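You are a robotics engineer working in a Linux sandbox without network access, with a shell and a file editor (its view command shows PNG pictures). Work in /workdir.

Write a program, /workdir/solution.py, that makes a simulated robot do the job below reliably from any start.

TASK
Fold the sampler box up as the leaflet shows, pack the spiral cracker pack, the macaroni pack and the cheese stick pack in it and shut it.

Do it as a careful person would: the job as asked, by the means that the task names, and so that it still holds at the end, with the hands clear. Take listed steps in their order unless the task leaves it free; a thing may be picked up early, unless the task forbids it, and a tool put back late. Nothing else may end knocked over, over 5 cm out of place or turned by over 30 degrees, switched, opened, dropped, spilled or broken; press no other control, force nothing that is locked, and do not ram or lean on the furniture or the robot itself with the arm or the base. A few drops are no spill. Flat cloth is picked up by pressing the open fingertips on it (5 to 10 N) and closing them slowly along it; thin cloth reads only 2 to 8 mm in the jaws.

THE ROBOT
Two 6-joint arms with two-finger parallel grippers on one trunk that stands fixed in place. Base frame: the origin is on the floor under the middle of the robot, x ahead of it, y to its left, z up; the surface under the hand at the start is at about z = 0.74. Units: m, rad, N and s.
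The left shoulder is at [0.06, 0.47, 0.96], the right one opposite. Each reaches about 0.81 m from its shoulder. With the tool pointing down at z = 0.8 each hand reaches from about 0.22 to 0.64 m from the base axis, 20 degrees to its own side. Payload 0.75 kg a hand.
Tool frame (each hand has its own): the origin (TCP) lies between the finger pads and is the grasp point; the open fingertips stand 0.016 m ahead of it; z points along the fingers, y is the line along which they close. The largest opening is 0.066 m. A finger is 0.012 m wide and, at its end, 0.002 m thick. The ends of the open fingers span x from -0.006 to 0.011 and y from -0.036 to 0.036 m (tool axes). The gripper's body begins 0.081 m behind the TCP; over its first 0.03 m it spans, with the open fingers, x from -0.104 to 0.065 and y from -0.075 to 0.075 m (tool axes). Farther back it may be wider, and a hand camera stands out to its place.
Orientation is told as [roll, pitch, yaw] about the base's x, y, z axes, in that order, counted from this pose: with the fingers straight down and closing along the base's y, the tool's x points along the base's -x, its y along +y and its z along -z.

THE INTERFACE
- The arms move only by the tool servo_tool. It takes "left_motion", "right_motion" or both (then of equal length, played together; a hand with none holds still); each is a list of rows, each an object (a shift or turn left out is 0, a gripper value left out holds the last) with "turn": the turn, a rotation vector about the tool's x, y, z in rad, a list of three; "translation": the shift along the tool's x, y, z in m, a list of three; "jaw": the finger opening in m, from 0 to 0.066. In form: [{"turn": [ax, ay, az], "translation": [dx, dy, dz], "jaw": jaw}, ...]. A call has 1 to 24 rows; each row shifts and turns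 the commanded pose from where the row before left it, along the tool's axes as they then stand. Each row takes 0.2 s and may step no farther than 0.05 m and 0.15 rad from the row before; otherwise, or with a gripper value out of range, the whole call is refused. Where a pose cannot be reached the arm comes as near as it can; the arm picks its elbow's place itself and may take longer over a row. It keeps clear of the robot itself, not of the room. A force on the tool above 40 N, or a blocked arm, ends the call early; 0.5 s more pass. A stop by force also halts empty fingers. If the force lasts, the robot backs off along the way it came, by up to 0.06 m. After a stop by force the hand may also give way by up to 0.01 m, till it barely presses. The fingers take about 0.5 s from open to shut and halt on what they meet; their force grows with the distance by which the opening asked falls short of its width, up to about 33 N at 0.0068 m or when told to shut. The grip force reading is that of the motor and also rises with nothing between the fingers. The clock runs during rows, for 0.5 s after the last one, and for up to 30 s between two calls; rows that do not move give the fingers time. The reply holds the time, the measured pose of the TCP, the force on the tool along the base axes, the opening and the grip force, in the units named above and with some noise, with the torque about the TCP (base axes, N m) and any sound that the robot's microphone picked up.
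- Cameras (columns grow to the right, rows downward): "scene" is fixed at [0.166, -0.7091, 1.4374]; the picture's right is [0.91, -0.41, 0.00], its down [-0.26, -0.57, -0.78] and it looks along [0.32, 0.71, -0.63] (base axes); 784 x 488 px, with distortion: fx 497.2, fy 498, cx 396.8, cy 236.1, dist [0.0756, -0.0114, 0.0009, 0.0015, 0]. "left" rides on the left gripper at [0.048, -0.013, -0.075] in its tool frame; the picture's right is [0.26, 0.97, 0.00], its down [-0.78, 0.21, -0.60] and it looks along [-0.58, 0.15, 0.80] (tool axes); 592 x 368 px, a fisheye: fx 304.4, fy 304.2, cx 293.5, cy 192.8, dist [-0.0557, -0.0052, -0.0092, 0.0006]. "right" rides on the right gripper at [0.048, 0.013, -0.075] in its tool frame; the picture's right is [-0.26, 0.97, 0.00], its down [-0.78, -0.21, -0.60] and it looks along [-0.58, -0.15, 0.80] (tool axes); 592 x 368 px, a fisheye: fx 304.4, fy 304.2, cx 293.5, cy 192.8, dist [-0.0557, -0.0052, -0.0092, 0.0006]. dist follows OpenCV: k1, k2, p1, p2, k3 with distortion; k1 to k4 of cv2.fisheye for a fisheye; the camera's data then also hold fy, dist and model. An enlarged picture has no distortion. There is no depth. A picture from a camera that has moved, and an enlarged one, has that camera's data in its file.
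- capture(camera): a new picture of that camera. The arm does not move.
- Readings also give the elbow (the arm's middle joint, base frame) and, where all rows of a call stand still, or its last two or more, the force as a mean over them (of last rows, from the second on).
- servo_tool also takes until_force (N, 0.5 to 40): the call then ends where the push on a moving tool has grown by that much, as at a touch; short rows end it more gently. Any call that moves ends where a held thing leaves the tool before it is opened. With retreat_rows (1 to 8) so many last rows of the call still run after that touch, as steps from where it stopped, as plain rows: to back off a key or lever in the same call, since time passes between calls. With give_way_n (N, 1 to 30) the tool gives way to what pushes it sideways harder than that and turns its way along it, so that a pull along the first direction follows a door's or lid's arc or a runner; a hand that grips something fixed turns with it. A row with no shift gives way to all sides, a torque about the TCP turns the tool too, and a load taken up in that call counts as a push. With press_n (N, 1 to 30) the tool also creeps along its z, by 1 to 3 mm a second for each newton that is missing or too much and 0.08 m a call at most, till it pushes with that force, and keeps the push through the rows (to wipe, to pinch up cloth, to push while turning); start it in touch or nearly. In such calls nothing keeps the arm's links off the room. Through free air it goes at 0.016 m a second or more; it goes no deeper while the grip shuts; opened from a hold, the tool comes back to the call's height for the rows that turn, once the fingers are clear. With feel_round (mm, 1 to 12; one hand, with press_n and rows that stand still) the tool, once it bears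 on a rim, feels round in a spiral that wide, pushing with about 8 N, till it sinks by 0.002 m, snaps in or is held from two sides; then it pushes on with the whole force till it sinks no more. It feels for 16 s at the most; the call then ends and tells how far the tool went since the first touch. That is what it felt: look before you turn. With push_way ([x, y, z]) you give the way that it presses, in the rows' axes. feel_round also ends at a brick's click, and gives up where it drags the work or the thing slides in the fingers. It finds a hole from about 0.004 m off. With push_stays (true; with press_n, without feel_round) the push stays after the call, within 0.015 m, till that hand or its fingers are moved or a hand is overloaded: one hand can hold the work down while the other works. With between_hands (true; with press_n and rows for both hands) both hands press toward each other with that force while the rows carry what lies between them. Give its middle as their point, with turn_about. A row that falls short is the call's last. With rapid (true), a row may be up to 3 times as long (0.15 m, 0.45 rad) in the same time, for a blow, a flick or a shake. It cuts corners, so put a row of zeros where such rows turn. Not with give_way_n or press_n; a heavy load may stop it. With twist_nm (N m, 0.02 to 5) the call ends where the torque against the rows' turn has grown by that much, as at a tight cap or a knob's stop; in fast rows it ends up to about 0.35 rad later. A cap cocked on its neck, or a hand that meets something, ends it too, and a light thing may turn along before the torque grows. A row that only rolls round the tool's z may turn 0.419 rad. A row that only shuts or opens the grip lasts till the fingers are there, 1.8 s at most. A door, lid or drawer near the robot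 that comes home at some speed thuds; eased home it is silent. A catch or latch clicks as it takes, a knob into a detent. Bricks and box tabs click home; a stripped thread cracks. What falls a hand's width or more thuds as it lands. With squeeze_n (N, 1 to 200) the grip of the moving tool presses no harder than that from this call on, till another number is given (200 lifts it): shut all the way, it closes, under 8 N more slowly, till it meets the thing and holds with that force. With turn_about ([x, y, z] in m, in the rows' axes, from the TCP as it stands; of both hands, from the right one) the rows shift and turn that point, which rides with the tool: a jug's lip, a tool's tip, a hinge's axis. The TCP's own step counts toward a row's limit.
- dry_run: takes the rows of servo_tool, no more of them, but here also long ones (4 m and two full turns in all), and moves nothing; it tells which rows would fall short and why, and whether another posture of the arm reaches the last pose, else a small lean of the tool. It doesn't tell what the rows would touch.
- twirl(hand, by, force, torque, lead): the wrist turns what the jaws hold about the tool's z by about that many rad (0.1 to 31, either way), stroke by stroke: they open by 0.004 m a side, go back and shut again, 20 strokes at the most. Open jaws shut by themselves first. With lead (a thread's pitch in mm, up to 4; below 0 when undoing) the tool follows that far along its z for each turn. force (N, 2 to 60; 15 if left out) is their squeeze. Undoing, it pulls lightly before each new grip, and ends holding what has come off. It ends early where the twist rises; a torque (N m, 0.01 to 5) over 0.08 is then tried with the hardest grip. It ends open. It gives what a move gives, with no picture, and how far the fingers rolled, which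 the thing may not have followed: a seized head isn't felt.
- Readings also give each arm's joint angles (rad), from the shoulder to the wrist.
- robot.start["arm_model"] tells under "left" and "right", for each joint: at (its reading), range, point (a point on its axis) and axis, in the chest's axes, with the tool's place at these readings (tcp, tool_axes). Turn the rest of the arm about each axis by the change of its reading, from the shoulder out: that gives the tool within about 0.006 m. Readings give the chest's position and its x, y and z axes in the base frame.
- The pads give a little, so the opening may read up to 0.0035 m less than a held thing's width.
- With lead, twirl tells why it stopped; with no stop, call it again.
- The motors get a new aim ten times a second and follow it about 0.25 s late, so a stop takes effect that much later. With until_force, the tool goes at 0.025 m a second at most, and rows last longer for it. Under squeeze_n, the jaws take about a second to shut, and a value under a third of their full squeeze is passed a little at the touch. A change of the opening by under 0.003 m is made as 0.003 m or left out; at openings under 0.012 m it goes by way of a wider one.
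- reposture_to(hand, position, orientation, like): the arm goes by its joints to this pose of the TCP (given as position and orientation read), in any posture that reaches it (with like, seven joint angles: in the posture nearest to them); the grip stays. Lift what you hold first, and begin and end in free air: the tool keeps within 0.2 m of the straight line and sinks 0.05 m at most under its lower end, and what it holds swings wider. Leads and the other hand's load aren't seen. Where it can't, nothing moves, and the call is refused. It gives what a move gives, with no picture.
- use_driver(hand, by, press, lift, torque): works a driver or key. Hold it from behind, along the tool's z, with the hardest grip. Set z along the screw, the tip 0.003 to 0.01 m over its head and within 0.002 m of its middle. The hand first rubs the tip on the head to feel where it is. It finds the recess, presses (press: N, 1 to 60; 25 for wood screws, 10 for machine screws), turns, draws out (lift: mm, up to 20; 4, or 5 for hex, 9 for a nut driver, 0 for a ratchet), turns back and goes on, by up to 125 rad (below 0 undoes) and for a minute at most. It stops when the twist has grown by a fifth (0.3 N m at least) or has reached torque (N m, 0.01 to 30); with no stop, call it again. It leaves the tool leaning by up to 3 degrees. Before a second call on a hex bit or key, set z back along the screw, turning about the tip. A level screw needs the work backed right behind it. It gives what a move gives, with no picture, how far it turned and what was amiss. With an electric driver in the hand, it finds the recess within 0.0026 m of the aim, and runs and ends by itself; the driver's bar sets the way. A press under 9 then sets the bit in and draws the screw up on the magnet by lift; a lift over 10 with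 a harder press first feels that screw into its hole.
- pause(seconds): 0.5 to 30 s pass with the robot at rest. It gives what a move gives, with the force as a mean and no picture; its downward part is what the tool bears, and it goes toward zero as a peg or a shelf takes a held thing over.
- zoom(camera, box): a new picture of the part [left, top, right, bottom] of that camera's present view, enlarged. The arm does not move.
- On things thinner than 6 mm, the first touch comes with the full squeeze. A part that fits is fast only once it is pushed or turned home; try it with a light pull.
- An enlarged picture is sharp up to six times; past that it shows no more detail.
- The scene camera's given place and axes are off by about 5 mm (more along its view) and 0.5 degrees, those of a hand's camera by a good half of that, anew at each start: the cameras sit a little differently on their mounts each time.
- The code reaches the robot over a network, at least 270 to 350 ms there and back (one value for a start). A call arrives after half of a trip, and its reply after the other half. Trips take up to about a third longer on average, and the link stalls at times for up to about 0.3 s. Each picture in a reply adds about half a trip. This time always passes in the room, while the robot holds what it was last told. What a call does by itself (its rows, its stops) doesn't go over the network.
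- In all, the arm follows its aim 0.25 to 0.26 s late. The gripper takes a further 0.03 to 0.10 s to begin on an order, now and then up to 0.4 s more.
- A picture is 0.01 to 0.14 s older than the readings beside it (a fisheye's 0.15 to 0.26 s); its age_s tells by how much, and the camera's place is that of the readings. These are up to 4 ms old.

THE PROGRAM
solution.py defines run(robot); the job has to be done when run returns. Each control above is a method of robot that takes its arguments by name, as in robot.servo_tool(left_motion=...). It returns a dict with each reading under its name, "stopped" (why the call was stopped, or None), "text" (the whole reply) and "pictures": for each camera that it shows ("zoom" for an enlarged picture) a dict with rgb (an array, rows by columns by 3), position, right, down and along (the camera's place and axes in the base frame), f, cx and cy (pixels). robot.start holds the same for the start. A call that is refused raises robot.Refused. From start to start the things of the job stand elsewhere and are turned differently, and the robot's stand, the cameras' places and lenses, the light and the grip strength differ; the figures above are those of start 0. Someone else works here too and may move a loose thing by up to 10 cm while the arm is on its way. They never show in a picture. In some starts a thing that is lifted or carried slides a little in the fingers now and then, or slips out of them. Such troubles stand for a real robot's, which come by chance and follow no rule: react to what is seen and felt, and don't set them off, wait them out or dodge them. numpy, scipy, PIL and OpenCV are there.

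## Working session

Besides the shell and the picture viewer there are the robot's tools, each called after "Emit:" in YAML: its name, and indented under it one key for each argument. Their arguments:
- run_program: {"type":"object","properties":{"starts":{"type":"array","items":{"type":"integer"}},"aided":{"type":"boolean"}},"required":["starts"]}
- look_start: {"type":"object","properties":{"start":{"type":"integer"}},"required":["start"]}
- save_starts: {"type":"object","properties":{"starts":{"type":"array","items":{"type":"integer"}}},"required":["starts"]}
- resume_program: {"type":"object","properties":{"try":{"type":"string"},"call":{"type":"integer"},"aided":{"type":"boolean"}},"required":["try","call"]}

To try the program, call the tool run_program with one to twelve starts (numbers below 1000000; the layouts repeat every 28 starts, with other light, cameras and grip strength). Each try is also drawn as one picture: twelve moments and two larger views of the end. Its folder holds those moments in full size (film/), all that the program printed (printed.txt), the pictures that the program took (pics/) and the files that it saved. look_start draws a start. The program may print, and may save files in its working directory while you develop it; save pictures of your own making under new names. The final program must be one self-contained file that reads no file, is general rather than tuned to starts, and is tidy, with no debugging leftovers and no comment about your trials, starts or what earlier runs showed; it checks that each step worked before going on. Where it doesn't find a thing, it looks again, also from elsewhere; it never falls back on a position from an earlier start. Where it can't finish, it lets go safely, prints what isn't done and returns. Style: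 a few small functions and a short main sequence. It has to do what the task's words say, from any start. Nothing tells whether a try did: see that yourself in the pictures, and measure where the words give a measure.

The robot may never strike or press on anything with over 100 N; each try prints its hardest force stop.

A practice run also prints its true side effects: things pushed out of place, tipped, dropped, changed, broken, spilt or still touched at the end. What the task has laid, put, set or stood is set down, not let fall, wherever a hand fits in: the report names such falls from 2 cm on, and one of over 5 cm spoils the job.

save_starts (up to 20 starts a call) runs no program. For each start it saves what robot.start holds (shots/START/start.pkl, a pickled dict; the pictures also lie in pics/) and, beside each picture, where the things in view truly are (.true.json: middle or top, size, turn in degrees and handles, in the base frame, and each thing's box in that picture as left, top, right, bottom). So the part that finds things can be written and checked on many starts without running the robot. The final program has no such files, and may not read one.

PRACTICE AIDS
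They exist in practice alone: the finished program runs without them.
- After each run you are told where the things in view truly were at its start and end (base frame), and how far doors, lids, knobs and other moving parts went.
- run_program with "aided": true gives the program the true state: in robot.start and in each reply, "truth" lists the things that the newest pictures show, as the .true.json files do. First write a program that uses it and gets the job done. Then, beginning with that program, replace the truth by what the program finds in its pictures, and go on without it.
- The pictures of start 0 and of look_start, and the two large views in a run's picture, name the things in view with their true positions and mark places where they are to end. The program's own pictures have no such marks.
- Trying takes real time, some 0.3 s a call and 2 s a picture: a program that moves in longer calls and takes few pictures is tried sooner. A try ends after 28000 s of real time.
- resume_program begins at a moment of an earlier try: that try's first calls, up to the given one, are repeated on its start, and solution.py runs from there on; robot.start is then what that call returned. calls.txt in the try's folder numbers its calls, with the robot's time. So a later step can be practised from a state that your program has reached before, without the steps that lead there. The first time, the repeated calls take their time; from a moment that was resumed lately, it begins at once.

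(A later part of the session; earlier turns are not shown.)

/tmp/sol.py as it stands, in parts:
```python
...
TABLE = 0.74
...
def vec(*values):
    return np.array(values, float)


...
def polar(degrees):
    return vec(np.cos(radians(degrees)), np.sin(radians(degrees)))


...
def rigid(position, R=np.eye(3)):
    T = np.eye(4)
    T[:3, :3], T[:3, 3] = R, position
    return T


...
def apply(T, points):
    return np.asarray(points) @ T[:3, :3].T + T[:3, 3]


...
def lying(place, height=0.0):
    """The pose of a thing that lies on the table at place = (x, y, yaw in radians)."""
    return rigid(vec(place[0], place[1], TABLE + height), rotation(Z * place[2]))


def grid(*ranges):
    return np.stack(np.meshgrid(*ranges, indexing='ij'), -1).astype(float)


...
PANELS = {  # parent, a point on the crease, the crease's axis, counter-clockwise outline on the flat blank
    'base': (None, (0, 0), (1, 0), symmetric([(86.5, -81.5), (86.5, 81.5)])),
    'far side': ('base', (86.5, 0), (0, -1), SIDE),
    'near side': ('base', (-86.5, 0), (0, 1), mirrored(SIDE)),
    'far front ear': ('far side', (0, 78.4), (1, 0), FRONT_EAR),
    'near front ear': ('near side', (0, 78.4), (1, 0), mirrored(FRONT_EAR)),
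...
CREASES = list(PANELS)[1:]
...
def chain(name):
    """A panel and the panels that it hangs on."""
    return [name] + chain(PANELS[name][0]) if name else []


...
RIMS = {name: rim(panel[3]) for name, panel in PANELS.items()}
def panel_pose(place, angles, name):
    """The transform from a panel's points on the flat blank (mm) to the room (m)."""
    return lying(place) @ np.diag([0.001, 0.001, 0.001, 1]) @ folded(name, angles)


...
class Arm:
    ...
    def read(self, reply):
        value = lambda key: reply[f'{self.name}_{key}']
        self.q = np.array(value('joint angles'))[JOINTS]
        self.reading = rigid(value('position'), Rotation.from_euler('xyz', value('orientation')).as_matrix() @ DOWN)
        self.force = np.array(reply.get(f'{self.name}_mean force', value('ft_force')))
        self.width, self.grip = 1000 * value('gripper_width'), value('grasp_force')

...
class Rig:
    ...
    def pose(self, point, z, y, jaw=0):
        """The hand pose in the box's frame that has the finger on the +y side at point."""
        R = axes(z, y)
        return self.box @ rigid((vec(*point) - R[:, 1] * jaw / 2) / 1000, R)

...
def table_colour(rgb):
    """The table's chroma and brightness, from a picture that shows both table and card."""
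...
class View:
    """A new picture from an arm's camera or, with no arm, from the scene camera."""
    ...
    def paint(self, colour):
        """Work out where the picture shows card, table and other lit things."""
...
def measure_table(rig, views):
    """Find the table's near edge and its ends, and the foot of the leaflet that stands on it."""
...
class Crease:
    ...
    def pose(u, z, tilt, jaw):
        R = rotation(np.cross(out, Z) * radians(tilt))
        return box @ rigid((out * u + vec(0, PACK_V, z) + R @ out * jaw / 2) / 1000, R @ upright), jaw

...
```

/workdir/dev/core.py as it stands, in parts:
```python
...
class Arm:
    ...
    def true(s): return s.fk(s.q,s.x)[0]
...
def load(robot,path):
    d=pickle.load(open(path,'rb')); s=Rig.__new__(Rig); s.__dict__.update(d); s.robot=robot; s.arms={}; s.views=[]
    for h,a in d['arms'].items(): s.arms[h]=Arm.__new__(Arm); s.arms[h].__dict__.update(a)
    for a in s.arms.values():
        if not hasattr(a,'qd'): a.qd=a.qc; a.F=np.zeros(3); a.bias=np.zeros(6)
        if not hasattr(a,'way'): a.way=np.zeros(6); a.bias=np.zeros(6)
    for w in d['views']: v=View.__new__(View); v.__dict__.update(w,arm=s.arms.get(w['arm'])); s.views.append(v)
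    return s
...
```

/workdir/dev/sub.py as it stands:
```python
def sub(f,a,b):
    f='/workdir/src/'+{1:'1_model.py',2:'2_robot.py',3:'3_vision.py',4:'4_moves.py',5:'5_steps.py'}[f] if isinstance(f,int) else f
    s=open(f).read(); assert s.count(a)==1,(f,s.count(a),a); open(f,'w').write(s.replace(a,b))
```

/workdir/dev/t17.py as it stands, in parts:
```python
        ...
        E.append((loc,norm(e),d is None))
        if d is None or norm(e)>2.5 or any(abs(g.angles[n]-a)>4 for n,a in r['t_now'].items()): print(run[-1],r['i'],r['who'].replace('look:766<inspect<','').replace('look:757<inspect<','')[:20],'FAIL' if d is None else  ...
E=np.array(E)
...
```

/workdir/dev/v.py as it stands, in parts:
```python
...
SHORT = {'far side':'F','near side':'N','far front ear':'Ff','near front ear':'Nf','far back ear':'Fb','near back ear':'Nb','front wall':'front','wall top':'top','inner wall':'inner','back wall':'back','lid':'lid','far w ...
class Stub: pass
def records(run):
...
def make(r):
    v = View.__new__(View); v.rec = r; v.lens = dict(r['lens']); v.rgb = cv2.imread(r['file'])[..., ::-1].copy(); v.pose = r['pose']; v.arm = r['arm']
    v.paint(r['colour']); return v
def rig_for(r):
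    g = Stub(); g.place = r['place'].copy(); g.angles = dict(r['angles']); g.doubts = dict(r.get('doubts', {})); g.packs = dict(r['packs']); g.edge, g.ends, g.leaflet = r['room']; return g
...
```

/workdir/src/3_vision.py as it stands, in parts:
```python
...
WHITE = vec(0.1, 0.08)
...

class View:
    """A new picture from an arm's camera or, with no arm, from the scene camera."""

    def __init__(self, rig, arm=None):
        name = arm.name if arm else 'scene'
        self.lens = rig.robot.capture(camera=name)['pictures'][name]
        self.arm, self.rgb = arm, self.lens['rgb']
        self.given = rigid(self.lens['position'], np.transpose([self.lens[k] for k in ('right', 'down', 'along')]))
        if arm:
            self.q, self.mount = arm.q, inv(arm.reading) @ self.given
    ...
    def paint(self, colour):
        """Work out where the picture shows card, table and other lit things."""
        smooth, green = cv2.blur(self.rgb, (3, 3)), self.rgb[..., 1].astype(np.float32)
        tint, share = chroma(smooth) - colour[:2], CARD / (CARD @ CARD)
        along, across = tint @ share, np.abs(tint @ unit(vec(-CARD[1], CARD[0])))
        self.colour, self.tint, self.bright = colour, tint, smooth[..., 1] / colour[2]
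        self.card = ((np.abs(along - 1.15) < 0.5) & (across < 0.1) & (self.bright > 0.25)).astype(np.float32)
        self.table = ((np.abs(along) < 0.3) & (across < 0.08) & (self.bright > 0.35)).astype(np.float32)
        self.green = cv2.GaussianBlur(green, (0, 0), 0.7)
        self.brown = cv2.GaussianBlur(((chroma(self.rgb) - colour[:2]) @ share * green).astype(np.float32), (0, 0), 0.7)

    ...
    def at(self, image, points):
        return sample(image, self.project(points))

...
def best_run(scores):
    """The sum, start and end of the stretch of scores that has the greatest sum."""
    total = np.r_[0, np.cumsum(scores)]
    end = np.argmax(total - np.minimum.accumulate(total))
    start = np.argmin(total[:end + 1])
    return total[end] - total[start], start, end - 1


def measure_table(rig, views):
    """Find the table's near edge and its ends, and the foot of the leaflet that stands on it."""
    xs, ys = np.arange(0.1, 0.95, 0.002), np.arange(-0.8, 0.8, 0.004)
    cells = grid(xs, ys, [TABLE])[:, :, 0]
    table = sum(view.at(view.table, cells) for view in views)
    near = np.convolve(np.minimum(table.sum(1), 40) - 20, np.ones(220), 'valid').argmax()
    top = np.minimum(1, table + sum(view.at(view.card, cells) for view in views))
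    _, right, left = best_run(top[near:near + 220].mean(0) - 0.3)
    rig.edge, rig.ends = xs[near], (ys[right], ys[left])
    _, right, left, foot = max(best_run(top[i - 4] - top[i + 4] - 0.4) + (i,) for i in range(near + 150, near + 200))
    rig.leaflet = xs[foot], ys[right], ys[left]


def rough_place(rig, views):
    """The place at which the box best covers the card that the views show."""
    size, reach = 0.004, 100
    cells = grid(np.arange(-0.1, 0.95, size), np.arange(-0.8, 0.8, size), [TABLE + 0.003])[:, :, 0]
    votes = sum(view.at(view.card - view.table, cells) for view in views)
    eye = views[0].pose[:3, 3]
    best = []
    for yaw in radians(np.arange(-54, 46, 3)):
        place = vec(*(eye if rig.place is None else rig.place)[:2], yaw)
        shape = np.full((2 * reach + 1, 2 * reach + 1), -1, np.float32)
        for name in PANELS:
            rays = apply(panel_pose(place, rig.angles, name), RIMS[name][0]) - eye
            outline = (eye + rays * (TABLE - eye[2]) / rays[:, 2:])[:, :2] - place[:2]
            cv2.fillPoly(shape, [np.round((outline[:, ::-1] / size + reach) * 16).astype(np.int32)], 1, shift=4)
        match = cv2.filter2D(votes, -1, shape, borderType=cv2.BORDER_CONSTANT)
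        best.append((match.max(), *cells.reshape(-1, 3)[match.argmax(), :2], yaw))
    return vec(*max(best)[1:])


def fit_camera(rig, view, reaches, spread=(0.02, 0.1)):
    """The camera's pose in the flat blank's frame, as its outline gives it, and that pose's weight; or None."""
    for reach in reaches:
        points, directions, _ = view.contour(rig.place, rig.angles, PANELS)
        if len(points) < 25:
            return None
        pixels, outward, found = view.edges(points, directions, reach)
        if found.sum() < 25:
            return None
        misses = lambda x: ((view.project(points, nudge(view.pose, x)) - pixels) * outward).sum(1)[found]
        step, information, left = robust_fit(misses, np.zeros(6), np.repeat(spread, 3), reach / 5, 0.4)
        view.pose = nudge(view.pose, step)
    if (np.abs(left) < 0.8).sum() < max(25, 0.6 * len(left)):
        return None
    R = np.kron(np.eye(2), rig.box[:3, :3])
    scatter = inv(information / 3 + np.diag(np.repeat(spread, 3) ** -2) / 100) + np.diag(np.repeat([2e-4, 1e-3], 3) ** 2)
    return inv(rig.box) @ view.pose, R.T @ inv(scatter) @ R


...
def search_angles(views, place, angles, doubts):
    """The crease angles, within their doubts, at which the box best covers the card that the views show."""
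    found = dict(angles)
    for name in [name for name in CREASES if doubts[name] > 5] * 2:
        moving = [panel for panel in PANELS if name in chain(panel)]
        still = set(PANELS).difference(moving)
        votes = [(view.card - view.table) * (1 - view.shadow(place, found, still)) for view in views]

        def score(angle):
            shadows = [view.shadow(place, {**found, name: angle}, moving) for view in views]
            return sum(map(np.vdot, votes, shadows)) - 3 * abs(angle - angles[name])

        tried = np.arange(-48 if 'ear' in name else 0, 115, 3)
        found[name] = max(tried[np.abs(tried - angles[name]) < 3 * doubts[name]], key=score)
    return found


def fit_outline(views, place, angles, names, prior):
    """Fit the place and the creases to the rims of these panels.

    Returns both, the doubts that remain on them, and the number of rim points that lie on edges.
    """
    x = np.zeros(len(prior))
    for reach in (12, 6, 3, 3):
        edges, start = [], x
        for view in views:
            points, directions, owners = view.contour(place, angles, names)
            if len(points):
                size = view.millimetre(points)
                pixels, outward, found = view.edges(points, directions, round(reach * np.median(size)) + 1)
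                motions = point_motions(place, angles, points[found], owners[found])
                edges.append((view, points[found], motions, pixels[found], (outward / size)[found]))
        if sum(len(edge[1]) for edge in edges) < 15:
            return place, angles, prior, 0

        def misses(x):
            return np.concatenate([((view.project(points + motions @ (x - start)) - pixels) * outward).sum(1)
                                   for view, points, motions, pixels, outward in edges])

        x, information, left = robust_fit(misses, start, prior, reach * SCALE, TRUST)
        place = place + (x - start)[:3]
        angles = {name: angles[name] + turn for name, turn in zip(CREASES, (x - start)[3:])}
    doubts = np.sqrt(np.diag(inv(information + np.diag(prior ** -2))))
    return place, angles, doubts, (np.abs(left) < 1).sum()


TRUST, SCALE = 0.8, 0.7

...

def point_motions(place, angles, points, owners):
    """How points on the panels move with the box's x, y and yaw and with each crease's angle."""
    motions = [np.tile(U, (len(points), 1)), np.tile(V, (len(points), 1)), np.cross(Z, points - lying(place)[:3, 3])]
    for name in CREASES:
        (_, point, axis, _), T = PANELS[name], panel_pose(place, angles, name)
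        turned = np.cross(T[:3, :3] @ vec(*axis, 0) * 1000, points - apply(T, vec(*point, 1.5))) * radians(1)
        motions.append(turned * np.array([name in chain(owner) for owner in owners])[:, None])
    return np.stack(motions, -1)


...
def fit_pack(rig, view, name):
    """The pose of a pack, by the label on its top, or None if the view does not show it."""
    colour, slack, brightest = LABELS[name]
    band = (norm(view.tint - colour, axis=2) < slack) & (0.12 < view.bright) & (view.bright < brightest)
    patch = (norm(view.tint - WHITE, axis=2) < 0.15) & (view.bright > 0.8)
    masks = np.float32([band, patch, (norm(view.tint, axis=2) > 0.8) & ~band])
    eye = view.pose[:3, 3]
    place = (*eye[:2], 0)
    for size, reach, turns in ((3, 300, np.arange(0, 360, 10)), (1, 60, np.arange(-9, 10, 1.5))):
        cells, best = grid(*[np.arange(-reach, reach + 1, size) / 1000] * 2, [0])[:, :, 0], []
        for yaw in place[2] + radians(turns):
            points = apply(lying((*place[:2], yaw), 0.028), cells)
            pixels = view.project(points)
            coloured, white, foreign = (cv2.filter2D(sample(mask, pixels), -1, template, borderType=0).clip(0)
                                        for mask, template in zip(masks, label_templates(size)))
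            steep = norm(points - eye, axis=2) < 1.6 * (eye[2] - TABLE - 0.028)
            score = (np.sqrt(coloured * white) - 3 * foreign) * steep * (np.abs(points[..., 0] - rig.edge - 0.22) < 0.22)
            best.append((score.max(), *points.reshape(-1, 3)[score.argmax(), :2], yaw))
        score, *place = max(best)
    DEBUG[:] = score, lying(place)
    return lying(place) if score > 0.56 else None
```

```bash
cd /workdir && sed -n 60,80p dev/fake2.py | cut -c1-260; cat > dev/t22.py <<'E'
import sys; sys.path.insert(0,'/workdir/dev')
from v import *
import json
for s in range(28):
    st=pickle.load(open(f'/workdir/shots/{s}/start.pkl','rb')); views=[]
    for name in ('scene','left','right'):
        v=View.__new__(View); v.lens=st['pictures'][name]; v.rgb=v.lens['rgb']; v.arm=None
        v.pose=rigid(v.lens['position'], np.transpose([v.lens[k] for k in ('right','down','along')])); v.paint(table_colour(v.rgb)); views.append(v)
    g=Stub(); measure_table(g,views[:1])
    T={}
    for f in glob.glob(f'/workdir/shots/{s}/pics/*.true.json'):
        d=json.load(open(f)); d=d if isinstance(d,list) else d.get('things',d)
        for t in d: T[t['name']]=t
    b=T['sampler box']
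    print(s,round(g.edge,3),np.round(g.ends,2),np.round(b['centre'][:2],2),round((b['yaw']+360)%360-180),end=' | ' if s%2==0 else '\n')
E
python3 dev/t22.py
```

```text
    t=S['truth']; b=t['sampler box']; rig.place=vec(*b['centre'][:2],np.radians((b['yaw']+360)%360-180))
    rig.edge=0.205+0.05*int('2212221001201122022220210112'[S.get('s',13)]); yc=t['sampler box leaflet']['centre'][1] if 'sampler box leaflet' in t else rig.place[1]-0.1
    rig.leaflet=(rig.edge+0.34,yc-0.21,yc+0.21); rig.ends=(yc-0.66,yc+0.66)
    foot=rig.leaflet
    def room(points):
        x,y,z=points.T; sheet=np.maximum(foot[0]-0.005+0.25*np.minimum(z-TABLE,0.35)-x,np.maximum(y-foot[2],foot[1]-y)); return np.minimum(sheet,rig.edge+0.435-x)
    S['room']=room
    if 'cal' in sys.argv:
        rig.play({arm:arm.plan([parked(arm)]) for arm in rig.arms}); keep=rig.leaflet; rig.leaflet=rig.edge+0.335,-1,1
        for arm in rig.arms:
            for T in calibration_poses(arm): arm.travel(T)
            park(arm)
        rig.leaflet=keep
    else: rig.play({arm:arm.plan([parked(arm)]) for arm in rig.arms})
carry_=G['carry']
def f_carry(arm,name,a,b,into_box=False):
    r=carry_(arm,name,a,b,into_box); rig=arm.rig
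    S['moved'].add(name); S['packs'][name]=rig.packs[name]
    return r
pinch=Crease.pinch
Crease.pinch=lambda *a: pinch(*a) or True
0 0.322 [-0.56  0.62] [0.5  0.02] -2 | 1 0.316 [-0.59  0.61] [0.48 0.13] -16
2 0.266 [-0.71  0.6 ] [0.42 0.11] -6 | 3 0.318 [-0.77  0.53] [0.46 0.01] -5
4 0.29 [-0.48  0.69] [0.44 0.18] 16 | 5 0.304 [-0.41  0.54] [0.45 0.14] -6
6 0.266 [-0.8   0.49] [0.38 0.04] -20 | 7 0.206 [-0.63  0.6 ] [0.34 0.08] 13
8 0.23 [-0.54  0.61] [0.35 0.09] -13 | 9 0.252 [-0.56  0.54] [0.39 0.1 ] -15
10 0.314 [-0.57  0.62] [0.44 0.09] 13 | 11 0.244 [-0.61  0.72] [0.33 0.14] -14
12 0.254 [-0.64  0.66] [0.4  0.15] 3 | 13 0.248 [-0.66  0.54] [0.41 0.  ] 1
14 0.304 [-0.76  0.54] [0.43 0.02] -1 | 15 0.3 [-0.76  0.54] [0.47 0.  ] -17
16 0.212 [-0.76  0.54] [ 0.35 -0.02] 0 | 17 0.298 [-0.47  0.72] [0.46 0.1 ] -13
18 0.302 [-0.71  0.4 ] [0.47 0.08] -24 | 19 0.3 [-0.66  0.57] [0.45 0.06] -10
20 0.372 [-0.64  0.56] [0.49 0.06] -18 | 21 0.24 [-0.8   0.43] [ 0.39 -0.08] -9
22 0.296 [-0.59  0.7 ] [0.45 0.15] 15 | 23 0.252 [-0.65  0.65] [0.41 0.1 ] -6
24 0.198 [-0.76  0.54] [0.35 0.02] -34 | 25 0.264 [-0.76  0.53] [ 0.4  -0.02] -36
26 0.266 [-0.72  0.53] [0.4  0.06] 5 | 27 0.362 [-0.59  0.46] [ 0.48 -0.02] 2
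```

```bash
cd /workdir && sed -n 80,120p dev/fake2.py | cut -c1-260; cat dev/reach.py | cut -c1-240; cat dev/fa.sh
```

```text
Crease.pinch=lambda *a: pinch(*a) or True
Crease.felt_angle=lambda s:160
Rig.play=play; Rig.pause=lambda rig,s:S.__setitem__('t',S['t']+s+0.4)
G.update(View=FView,fit_box=f_fit_box,fit_pack=f_fit_pack,carry=f_carry)
for s in [int(a) for a in sys.argv[1:] if a.isdigit()]:
    class R: start=pickle.load(open(f'/workdir/shots/{s}/start.pkl','rb'))
    t=truth(s); S.update(s=s,truth=t,t=0,calls=0,pics=0,moved=set(),packs={n:lying((*t[n]['centre'][:2],np.radians(t[n]['yaw']))) if n in t else lying((.45,.5 if 'cheese' not in n else -.45,0)) for n in LABELS})
    rig=Rig(R); t0=time.time(); print('START',s)
    for what,step,*args in STEPS:
        S['step']=what
        try: (f_survey if step is survey else step)(rig,*args)
        except Trouble as e:
            tb=traceback.extract_tb(sys.exc_info()[2]); print('  TROUBLE',what,e,'<'.join(f'{f.name}:{f.lineno}' for f in tb[::-1][1:5])); 
            if step in(survey,find_packs) or 'far side' in what: break
            try: withdraw(rig)
            except Trouble as e: print('  withdraw',e)
        if what=='fold the far side up': print('    place',np.round(rig.place,3),'edge',rig.edge)
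    print(f"  robot {S['t']:.0f}s calls {S['calls']} pics {S['pics']} cpu {time.time()-t0:.0f}s")
# per-step reach map over box places
import sys,io,contextlib
args=sys.argv[1:]; sys.argv=['x']
exec(open('/workdir/dev/fake2.py').read())
G['bring_box']=lambda *a,**k:None
class R: start=pickle.load(open('/workdir/shots/13/start.pkl','rb'))
t=truth(13); xs=(.36,.375,.39,.405,.42); ys=(0.0,.015,.03,.045,.06)
for what,step,*a in STEPS[2:]:
    if 'put' in what or (args and not any(k in what for k in args)): continue
    print(what)
    for y in ys:
        line=f'  y={y:.3f}'
        for x in xs:
            S.update(truth=t,t=0,calls=0,pics=0,moved=set(),step='')
            rig=Rig(R); f_survey(rig); rig.edge=.305; rig.leaflet=(.65,-1,1); S['room']=rig.room; rig.place=vec(x,y,0)
            ang={}
            for w,st,*b in STEPS[2:]:
                if w==what: break
                if st is fold_side: ang.update({f'{b[0]} side':91,f'{b[0]} front ear':-35,f'{b[0]} back ear':-35})
                if st is fold_ear: ang[f'{b[0]} {b[1]} ear']=92
                if st is raise_front: ang.update({'front wall':50,'inner wall':30})
                if st is roll_front_over: ang.update({'front wall':90,'inner wall':90,'wall top':90})
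                if st is fold_back_and_flap: ang.update({'flap':56,'back wall':3})
                if st is fold_wing: ang[f'{b[0]} wing']=93
                if st is raise_lid: ang['back wall']=24
            rig.angles.update(ang)
            buf=io.StringIO()
            with contextlib.redirect_stdout(buf):
                try: step(rig,*a); r='ok'
                except Trouble as e:
                    tb=traceback.extract_tb(sys.exc_info()[2]); r='X'+str(e).split()[-3][0]+':'+[f.name for f in tb if f.name not in('plan','go','require','travel','press')][-1][:6]
            w={}
            for tok in buf.getvalue().split():
                if '=' in tok: k,v=tok.split('='); w[k]=min(w.get(k,9),float(v))
            line+=' | '+(r if r!='ok' else ' '.join(f'{k}={v}' for k,v in w.items()) or 'ok').ljust(16)
        print(line)
#!/bin/bash
cd /workdir; cat src/[0-9]_*.py > /tmp/sol.py
(python3 dev/fake2.py $1 $(seq 0 13) > /tmp/f1.txt 2>&1 & python3 dev/fake2.py $1 $(seq 14 27) > /tmp/f2.txt 2>&1; wait); cat /tmp/f1.txt /tmp/f2.txt > /tmp/f.txt
grep -v "robot\|place \[" /tmp/f.txt | sed 's/ the / /g;s/ pack / /;s/a pose is out of//;s/  */ /g' | cut -c1-150
```

```bash
cd /workdir && sed -i "s/'2212221001201122022220210112'/'2212221001201122022230210113'/" dev/fake2.py && sed -i 's/xs=(.36,.375,.39,.405,.42); ys=(0.0,.015,.03,.045,.06)/xs=eval(os.environ.get("XS","(.405,.42,.435,.45,.465)")); ys=eval(os.environ.get("YS","(.02,.034,.048)"))/; s/rig.edge=.305; rig.leaflet=(.65,-1,1)/rig.edge=.405; rig.leaflet=(.75,-1,1)/' dev/reach.py && (python3 dev/reach.py side ear > /tmp/a.txt 2>&1 & python3 dev/reach.py wall wing lid > /tmp/b.txt 2>&1; wait); cat /tmp/a.txt /tmp/b.txt | sed 's/  */ /g' | cut -c1-170
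```

```text
fold the far side up
 y=0.020 | llim=0.05 lhands=0.008 | Xl:stand_ | Xl:stand_ | Xl:stand_ | Xl:stand_ 
 y=0.034 | lhands=0.008 | llim=0.05 lhands=0.008 | Xl:stand_ | Xl:stand_ | Xl:stand_ 
 y=0.048 | lhands=0.008 | llim=0.059 lhands=0.008 | llim=0.05 lhands=0.007 | Xl:stand_ | Xl:stand_ 
fold the near side up
 y=0.020 | ok | ok | ok | ok | ok 
 y=0.034 | ok | ok | ok | ok | ok 
 y=0.048 | ok | ok | ok | ok | ok 
fold the far front ear in
 y=0.020 | ok | ok | ok | ok | llim=0.078 
 y=0.034 | ok | ok | ok | ok | ok 
 y=0.048 | ok | ok | ok | ok | ok 
fold the near front ear in
 y=0.020 | ok | ok | ok | ok | ok 
 y=0.034 | ok | ok | ok | llim=0.057 | ok 
 y=0.048 | ok | ok | ok | ok | ok 
fold the far back ear in
 y=0.020 | ok | ok | rlim=0.05 | rlim=0.05 | rlim=0.05 
 y=0.034 | ok | rlim=0.05 | rlim=0.05 | rlim=0.05 | Xr:fold_e 
 y=0.048 | rlim=0.05 | rlim=0.05 | rlim=0.05 | Xr:fold_e | Xr:fold_e 
fold the near back ear in
 y=0.020 | ok | rlim=0.05 | ok | ok | ok 
 y=0.034 | ok | ok | ok | ok | ok 
 y=0.048 | ok | ok | ok | ok | ok 
fold the near wing in
 y=0.020 | llim=0.05 | Xl:hold | Xl:hold | Xl:hold | Xl:hold 
 y=0.034 | llim=0.079 | llim=0.05 | Xl:hold | Xl:hold | Xl:hold 
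 y=0.048 | ok | ok | llim=0.05 | llim=0.05 | Xl:hold 
raise the front wall
 y=0.020 | ok | ok | llim=0.05 | llim=0.05 | Xl:raise_ 
 y=0.034 | ok | ok | ok | llim=0.066 | llim=0.05 
 y=0.048 | ok | ok | ok | ok | llim=0.073 
roll the inner wall over
 y=0.020 | ok | ok | llim=0.075 | llim=0.026 | llim=0.025 
 y=0.034 | ok | ok | ok | llim=0.051 | llim=0.026 
 y=0.048 | ok | ok | ok | ok | llim=0.026 
fold the back wall and the flap
 y=0.020 | ok | ok | ok | rlim=0.05 | rlim=0.05 
 y=0.034 | ok | ok | rlim=0.05 | rlim=0.05 | rlim=0.05 
 y=0.048 | ok | rlim=0.05 | rlim=0.05 | rlim=0.05 | Xr:fold_b 
fold the far wing in
 y=0.020 | llim=0.05 | Xl:hold | Xl:hold | Xl:hold | Xl:hold 
 y=0.034 | llim=0.079 | llim=0.05 | Xl:hold | Xl:hold | Xl:hold 
 y=0.048 | ok | ok | llim=0.05 | llim=0.05 | Xl:hold 
fold the near wing in
 y=0.020 | llim=0.05 | Xl:hold | Xl:hold | Xl:hold | Xl:hold 
 y=0.034 | llim=0.079 | llim=0.05 | Xl:hold | Xl:hold | Xl:hold 
 y=0.048 | ok | ok | llim=0.05 | llim=0.05 | Xl:hold 
raise the lid
 y=0.020 | ok | ok | ok | ok | ok 
 y=0.034 | ok | ok | ok | ok | ok 
 y=0.048 | ok | ok | ok | ok | ok 
shut the lid
 y=0.020 | ok | ok | ok | ok | ok 
 y=0.034 | ok | ok | ok | ok | ok 
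 y=0.048 | ok | ok | ok | ok | ok 
```

```bash
cd /workdir && cp -r src dev/src_062 && python3 - <<'E'
import sys; sys.path.insert(0,'dev')
from sub import sub
sub(3,'''        self.green = cv2.GaussianBlur(green, (0, 0), 0.7)
''','''        self.white = (norm(tint - WHITE, axis=2) < 0.15) & (self.bright > 0.8)
        count, parts = cv2.connectedComponents(np.uint8(shrunk(np.maximum(self.table, self.white), 1)))
        open_table = np.bincount(parts[shrunk(self.table, 4) > 0], minlength=count) > 200
        self.backdrop = shrunk(np.float32(open_table[parts]), -1)  # the table and the leaflet, but no label or logo
        self.green = cv2.GaussianBlur(green, (0, 0), 0.7)
''')
sub(3,'''class View:
''','''def shrunk(mask, pixels):
    """A mask shrunk or, for a negative number, grown by that many pixels."""
    return (cv2.erode if pixels > 0 else cv2.dilate)(mask, np.ones((2 * abs(pixels) + 1,) * 2, np.uint8))


class View:
''')
sub(3,'''    top = np.minimum(1, table + sum(view.at(view.card, cells) for view in views))
    _, right, left = best_run(top[near:near + 220].mean(0) - 0.3)
    rig.edge, rig.ends = xs[near], (ys[right], ys[left])
''','''    right = np.convolve(np.minimum(table[near:near + 220], 2).sum(0), np.ones(325), 'valid').argmax()
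    rig.edge, rig.ends = xs[near], (ys[right], ys[right + 324])
    top = np.minimum(1, table + sum(view.at(view.card, cells) for view in views))
''')
s=open('src/3_vision.py').read()
a=s.index('def rough_place'); b=s.index('def fit_camera')
s=s[:a]+'''def rough_place(views, place, angles, reach, turns):
    """The place, within reach of a given one and at one of these turns, at which the box best covers the card."""
    size, eye, best = 0.004, views[0].pose[:3, 3], []
    steps = np.arange(-int(reach / size) - 95, int(reach / size) + 96) * size
    cells = grid(place[0] + steps, place[1] + steps, [TABLE + 0.003])[:, :, 0]
    votes = sum(view.at(view.card - view.backdrop, cells) for view in views)
    for yaw in place[2] + radians(turns):
        shape = np.zeros((191, 191), np.float32)
        for name in PANELS:
            rays = apply(panel_pose((*place[:2], yaw), angles, name), RIMS[name][0]) - eye
            outline = (eye + rays * (TABLE - eye[2]) / np.minimum(rays[:, 2:], -0.03))[:, :2] - place[:2]
            cv2.fillPoly(shape, [np.round((outline[:, ::-1] / size + 95) * 16).astype(np.int32)], 1, shift=4)
        match = cv2.matchTemplate(votes, 2 * shape - shrunk(shape, -8), cv2.TM_CCORR)
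        best.append((match.max(), *cells[95:-95, 95:-95].reshape(-1, 3)[match.argmax(), :2], yaw))
    return vec(*max(best)[1:])


'''+s[b:]
a=s.index('TRUST, SCALE ='); b=s.index('def point_motions')
s=s[:a]+'''def contradiction(views, place, angles):
    """The share of the box's visible outline that has card outside it or the backdrop inside it."""
    wrong = seen = 0
    for view in views:
        shadow = view.shadow(place, angles, PANELS)
        inside, outside = shrunk(shadow, 4) - shrunk(shadow, 9), shrunk(shadow, -9) - shrunk(shadow, -4)
        wrong += np.vdot(inside, view.backdrop) + np.vdot(outside, shrunk(view.card, 3))
        seen += np.vdot(inside + outside, view.backdrop + view.card) / 2
    return wrong / max(seen, 1)


def fit_from(rig, views, place, spread):
    """Fit the box from a first guess at its place: a score, the place, the angles, and the doubts on both."""
    prior = np.r_[spread, spread, 6 * spread, np.clip([rig.doubts[name] for name in CREASES], 1, 6)]
    sure = [name for name in PANELS if all(rig.doubts.get(crease, 0) <= 5 for crease in chain(name))]
    place = fit_outline(views, place, rig.angles, sure, prior)[0]
    angles = search_angles(views, place, rig.angles, rig.doubts)
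    place, angles, doubts, matches = fit_outline(views, place, angles, PANELS, prior)
    wrong = contradiction(views, place, angles)
    DEBUG.append((matches, wrong, place, angles, doubts))
    return matches * (0.15 - wrong) if matches >= 20 else 0, place, angles, doubts


def fit_box(rig, views, guesses, spread):
    """Update the box's place and creases.  Returns the doubt that remains on the place, or None if they don't fit."""
    DEBUG.clear()
    score, place, angles, doubts = max((fit_from(rig, views, guess, spread) for guess in guesses), key=lambda fit: fit[0])
    if score <= 0:
        return None
    rig.place = place
    for name, doubt in zip(CREASES, doubts[3:]):
        if rig.doubts[name]:
            rig.angles[name], rig.doubts[name] = angles[name], max(doubt, 1.5)
    return max(doubts[:3] * (1, 1, 0.15))


DEBUG = []


'''+s[b:]
s=s.replace('reach * SCALE, TRUST)','0.7 * reach, 0.8)')
s=s.replace('votes = [(view.card - view.table) * (1','votes = [(view.card - view.backdrop) * (1')
s=s.replace('''    patch = (norm(view.tint - WHITE, axis=2) < 0.15) & (view.bright > 0.8)
    masks = np.float32([band, patch, (norm''','''    masks = np.float32([band, view.white, (norm''')
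open('src/3_vision.py','w').write(s)
E
cat > dev/t23.py <<'E'
# fit_box benchmark on recorded views; mode: local | far
import sys; sys.path.insert(0,'/workdir/dev')
from v import *
import time
def clean(R):
    last={}; keep=[]
    for r in R:
        last.update(r['t_now']); r['t_all']={**r['angles'],**last,**r['t_now']}
        if r['t_place'] is None or not r['arm'] or not ('inspect' in r['who'] or 'locate' in r['who']): continue
        if norm(r['t_place'][:2]-r['place'][:2])>0.15: break
        ang=dict(r['angles'])
        if sum(d>=39 for d in r['doubts'].values())>6: break
        keep.append(r)
    return keep
def err(r,v,place):
    f=v.pose[:3,3]+v.pose[:3,2]*(v.pose[2,3]-TABLE)/max(.5,-v.pose[2,2]); tp=r['t_place']
    return np.r_[(apply(lying(place)@inv(lying(tp)),f)-f)[:2]*1000,np.degrees(place[2]-tp[2])]
if __name__=='__main__':
  mode=sys.argv[1]; rng=np.random.default_rng(0); out=[]
  for run in sys.argv[2:]:
    for r in clean(records(run)):
        v=make(r); g=rig_for(r); ins='inspect' in r['who']; t0=time.time()
        if mode=='far':
            if not ins: continue
            g.place=g.place+np.r_[polar(rng.uniform(0,360))*rng.uniform(.01,.1),rng.normal()*.12]
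        elif mode=='off':
            g.place=g.place+np.r_[polar(rng.uniform(0,360))*rng.uniform(.008,.03),rng.normal()*.06]
        guesses=[g.place]
        if ins and mode!='off':
            p=rough_place([v],g.place,g.angles,0.13,np.arange(-30,31,5)); p=rough_place([v],p,g.angles,0.04,np.arange(-6,7,2)); guesses.append(p)
        d=fit_box(g,[v],guesses,0.01 if ins else 0.0025)
        best=max(DEBUG,key=lambda f:f[0]*(0.15-f[1]))
        e=err(r,v,best[2]); off={SHORT[n]:(round(best[3][n]),round(r['t_now'][n])) for n in r['t_now'] if abs(best[3][n]-r['t_now'][n])>6 and best[4][3+CREASES.index(n)]<4}
        big=np.abs(e*(1,1,2)).max()
        out.append((d is not None,big,best[1],best[0],time.time()-t0))
        if (d is None and (mode!='off' or big<3.5)) or d is not None and (big>3.5 or off or best[1]>0.08) and mode!='off' or mode=='off' and d is not None and big>5: print(run[4:],r['i'],r['who'][:28],'FAIL' if d is None else f'{d*1000:.1f}',f'm{best[0]} w{best[1]:.2f}',np.round(e,1),off)
  o=np.array(out); print('n',len(o),'accepted',o[:,0].sum(),'good',(o[:,1]<3.5).sum(),'wrong pct of good',np.percentile(o[o[:,1]<3.5,2],[50,90,99,100]),'time',o[:,4].mean())
E
(python3 dev/t23.py local 062_start1 062_start11 > /tmp/a.txt 2>&1 & python3 dev/t23.py local 062_start24 062_start27 > /tmp/b.txt 2>&1; wait); cat /tmp/a.txt /tmp/b.txt | cut -c1-150
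```

```text
start11 42 locate:857<break_in<stand_up 1.0 m46 w0.00 [ 1.3  3.6 -0.1] {}
start11 58 look:834<inspect<check 0.8 m83 w0.00 [0.3 1.7 0.1] {'Ff': (100, 93)}
start11 59 locate:857<hold<fold_ear 0.6 m52 w0.00 [ 0.6  1.8 -0.2] {'Ff': (100, 93)}
start11 60 locate:857<fold_ear<traced 0.3 m123 w0.00 [ 1.6  1.2 -0.6] {'Ff': (100, 93)}
start11 61 look:834<inspect<check 0.4 m128 w0.00 [-1.1  0.9  0.2] {'Ff': (100, 93)}
start11 62 locate:857<fold_ear<traced 0.4 m117 w0.00 [-0.2  0.8  0.1] {'Ff': (100, 93)}
start11 63 look:834<inspect<check 0.8 m72 w0.00 [-0.9 -0.4 -0.2] {'Ff': (100, 93)}
start11 64 locate:857<hold<raise_front 0.5 m57 w0.00 [ 0.5 -0.6  0.2] {'Ff': (100, 93)}
start11 65 locate:857<stand_up<raise_fr 0.7 m47 w0.00 [ 1.7 -0.2  0.1] {'Ff': (100, 93)}
start11 66 locate:857<break_in<stand_up 1.0 m41 w0.00 [2.8 0.9 0.2] {'Ff': (100, 93)}
start11 69 locate:857<roll_front_over<t 0.6 m104 w0.00 [ 0.3 -0.  -0. ] {'Ff': (100, 93)}
n 120 accepted 120.0 good 119 wrong pct of good [0.   0.   0.01 0.08] time 0.22115360697110495
start27 62 look:834<inspect<<module> 0.8 m106 w0.00 [ 1.1  6.2 -0.1] {'front': (96, 90)}
start27 63 locate:857<hold<roll_front_o 1.2 m44 w0.00 [-0.9 -0.4 -0.5] {'front': (96, 90)}
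start27 64 locate:857<roll_front_over<t 0.7 m81 w0.00 [-0.7  0.4 -0.1] {'front': (96, 90)}
n 102 accepted 102.0 good 101 wrong pct of good [0.   0.01 0.03 0.07] time 0.21449892427407058
```

```bash
cd /workdir && (python3 dev/t23.py far 062_start1 062_start11 062_start24 062_start27 > /tmp/a.txt 2>&1 & python3 dev/t23.py off 062_start1 062_start11 062_start24 062_start27 > /tmp/b.txt 2>&1; wait); tail -25 /tmp/a.txt | cut -c1-130;  tail -40 /tmp/b.txt | cut -c1-110
```

```text
start11 58 look:834<inspect<check 0.8 m82 w0.00 [0.3 1.7 0.1] {'Ff': (100, 93)}
start11 61 look:834<inspect<check 0.4 m128 w0.00 [-1.1  0.9  0.2] {'Ff': (100, 93)}
start11 63 look:834<inspect<check 0.8 m70 w0.00 [-0.9 -0.3 -0.2] {'Ff': (100, 93)}
start27 62 look:834<inspect<<module> 0.8 m108 w0.00 [ 1.1  6.  -0.1] {'front': (96, 90)}
n 77 accepted 77.0 good 76 wrong pct of good [0.   0.   0.07 0.07] time 0.33199833894704844
start1 34 locate:857<hold<fold_side 2.5 m39 w0.00 [-0.7 -5.7 -0.9] {}
start1 41 locate:857<hold<fold_side 2.5 m26 w0.00 [  0.3 -18.7  -0.2] {}
start1 56 locate:857<fold_ear<traced 2.3 m36 w0.11 [  0.6 -13.2  -0.7] {}
start1 61 locate:857<break_in<stand_up 1.6 m26 w0.01 [-3.5 -0.2  3.3] {}
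start1 85 locate:857<carry<put_in 2.5 m23 w0.06 [-8.2 10.8  2. ] {}
start11 37 look:834<inspect<<module> 1.3 m34 w0.11 [-9.4  0.1  2.1] {}
start11 40 locate:857<hold<fold_side 2.5 m20 w0.00 [ -6.5 -26.1  -3.7] {}
start11 70 look:834<inspect<check 0.6 m125 w0.00 [ 0.5  5.8 -0.1] {}
start11 86 locate:857<hold<fold_wing 1.8 m33 w0.09 [-4.2  2.3  2.6] {}
start24 61 locate:857<break_in<stand_up 1.7 m33 w0.03 [6.2 3.2 0.4] {}
start24 73 locate:857<hold<fold_wing 1.9 m27 w0.04 [ 6.7 -1.  -2.6] {}
start24 89 locate:857<carry<put_in 2.4 m56 w0.07 [  0.9 -24.4   0.7] {}
start27 40 locate:857<break_in<stand_up 2.0 m34 w0.01 [-0.6 -6.8 -0.5] {}
start27 54 look:834<inspect<check 5.1 m39 w0.12 [-0.1 18.1 -0.2] {}
start27 57 locate:857<break_in<stand_up 1.8 m30 w0.06 [4.5 6.  0.1] {}
start27 59 look:834<inspect<check 0.3 m165 w0.05 [-1.4 15.8 -0.5] {'inner': (18, 32)}
start27 62 look:834<inspect<<module> 0.8 m108 w0.00 [ 1.   6.  -0.1] {'front': (96, 90)}
n 222 accepted 98.0 good 77 wrong pct of good [0.   0.   0.07 0.08] time 0.12558274440937214
```

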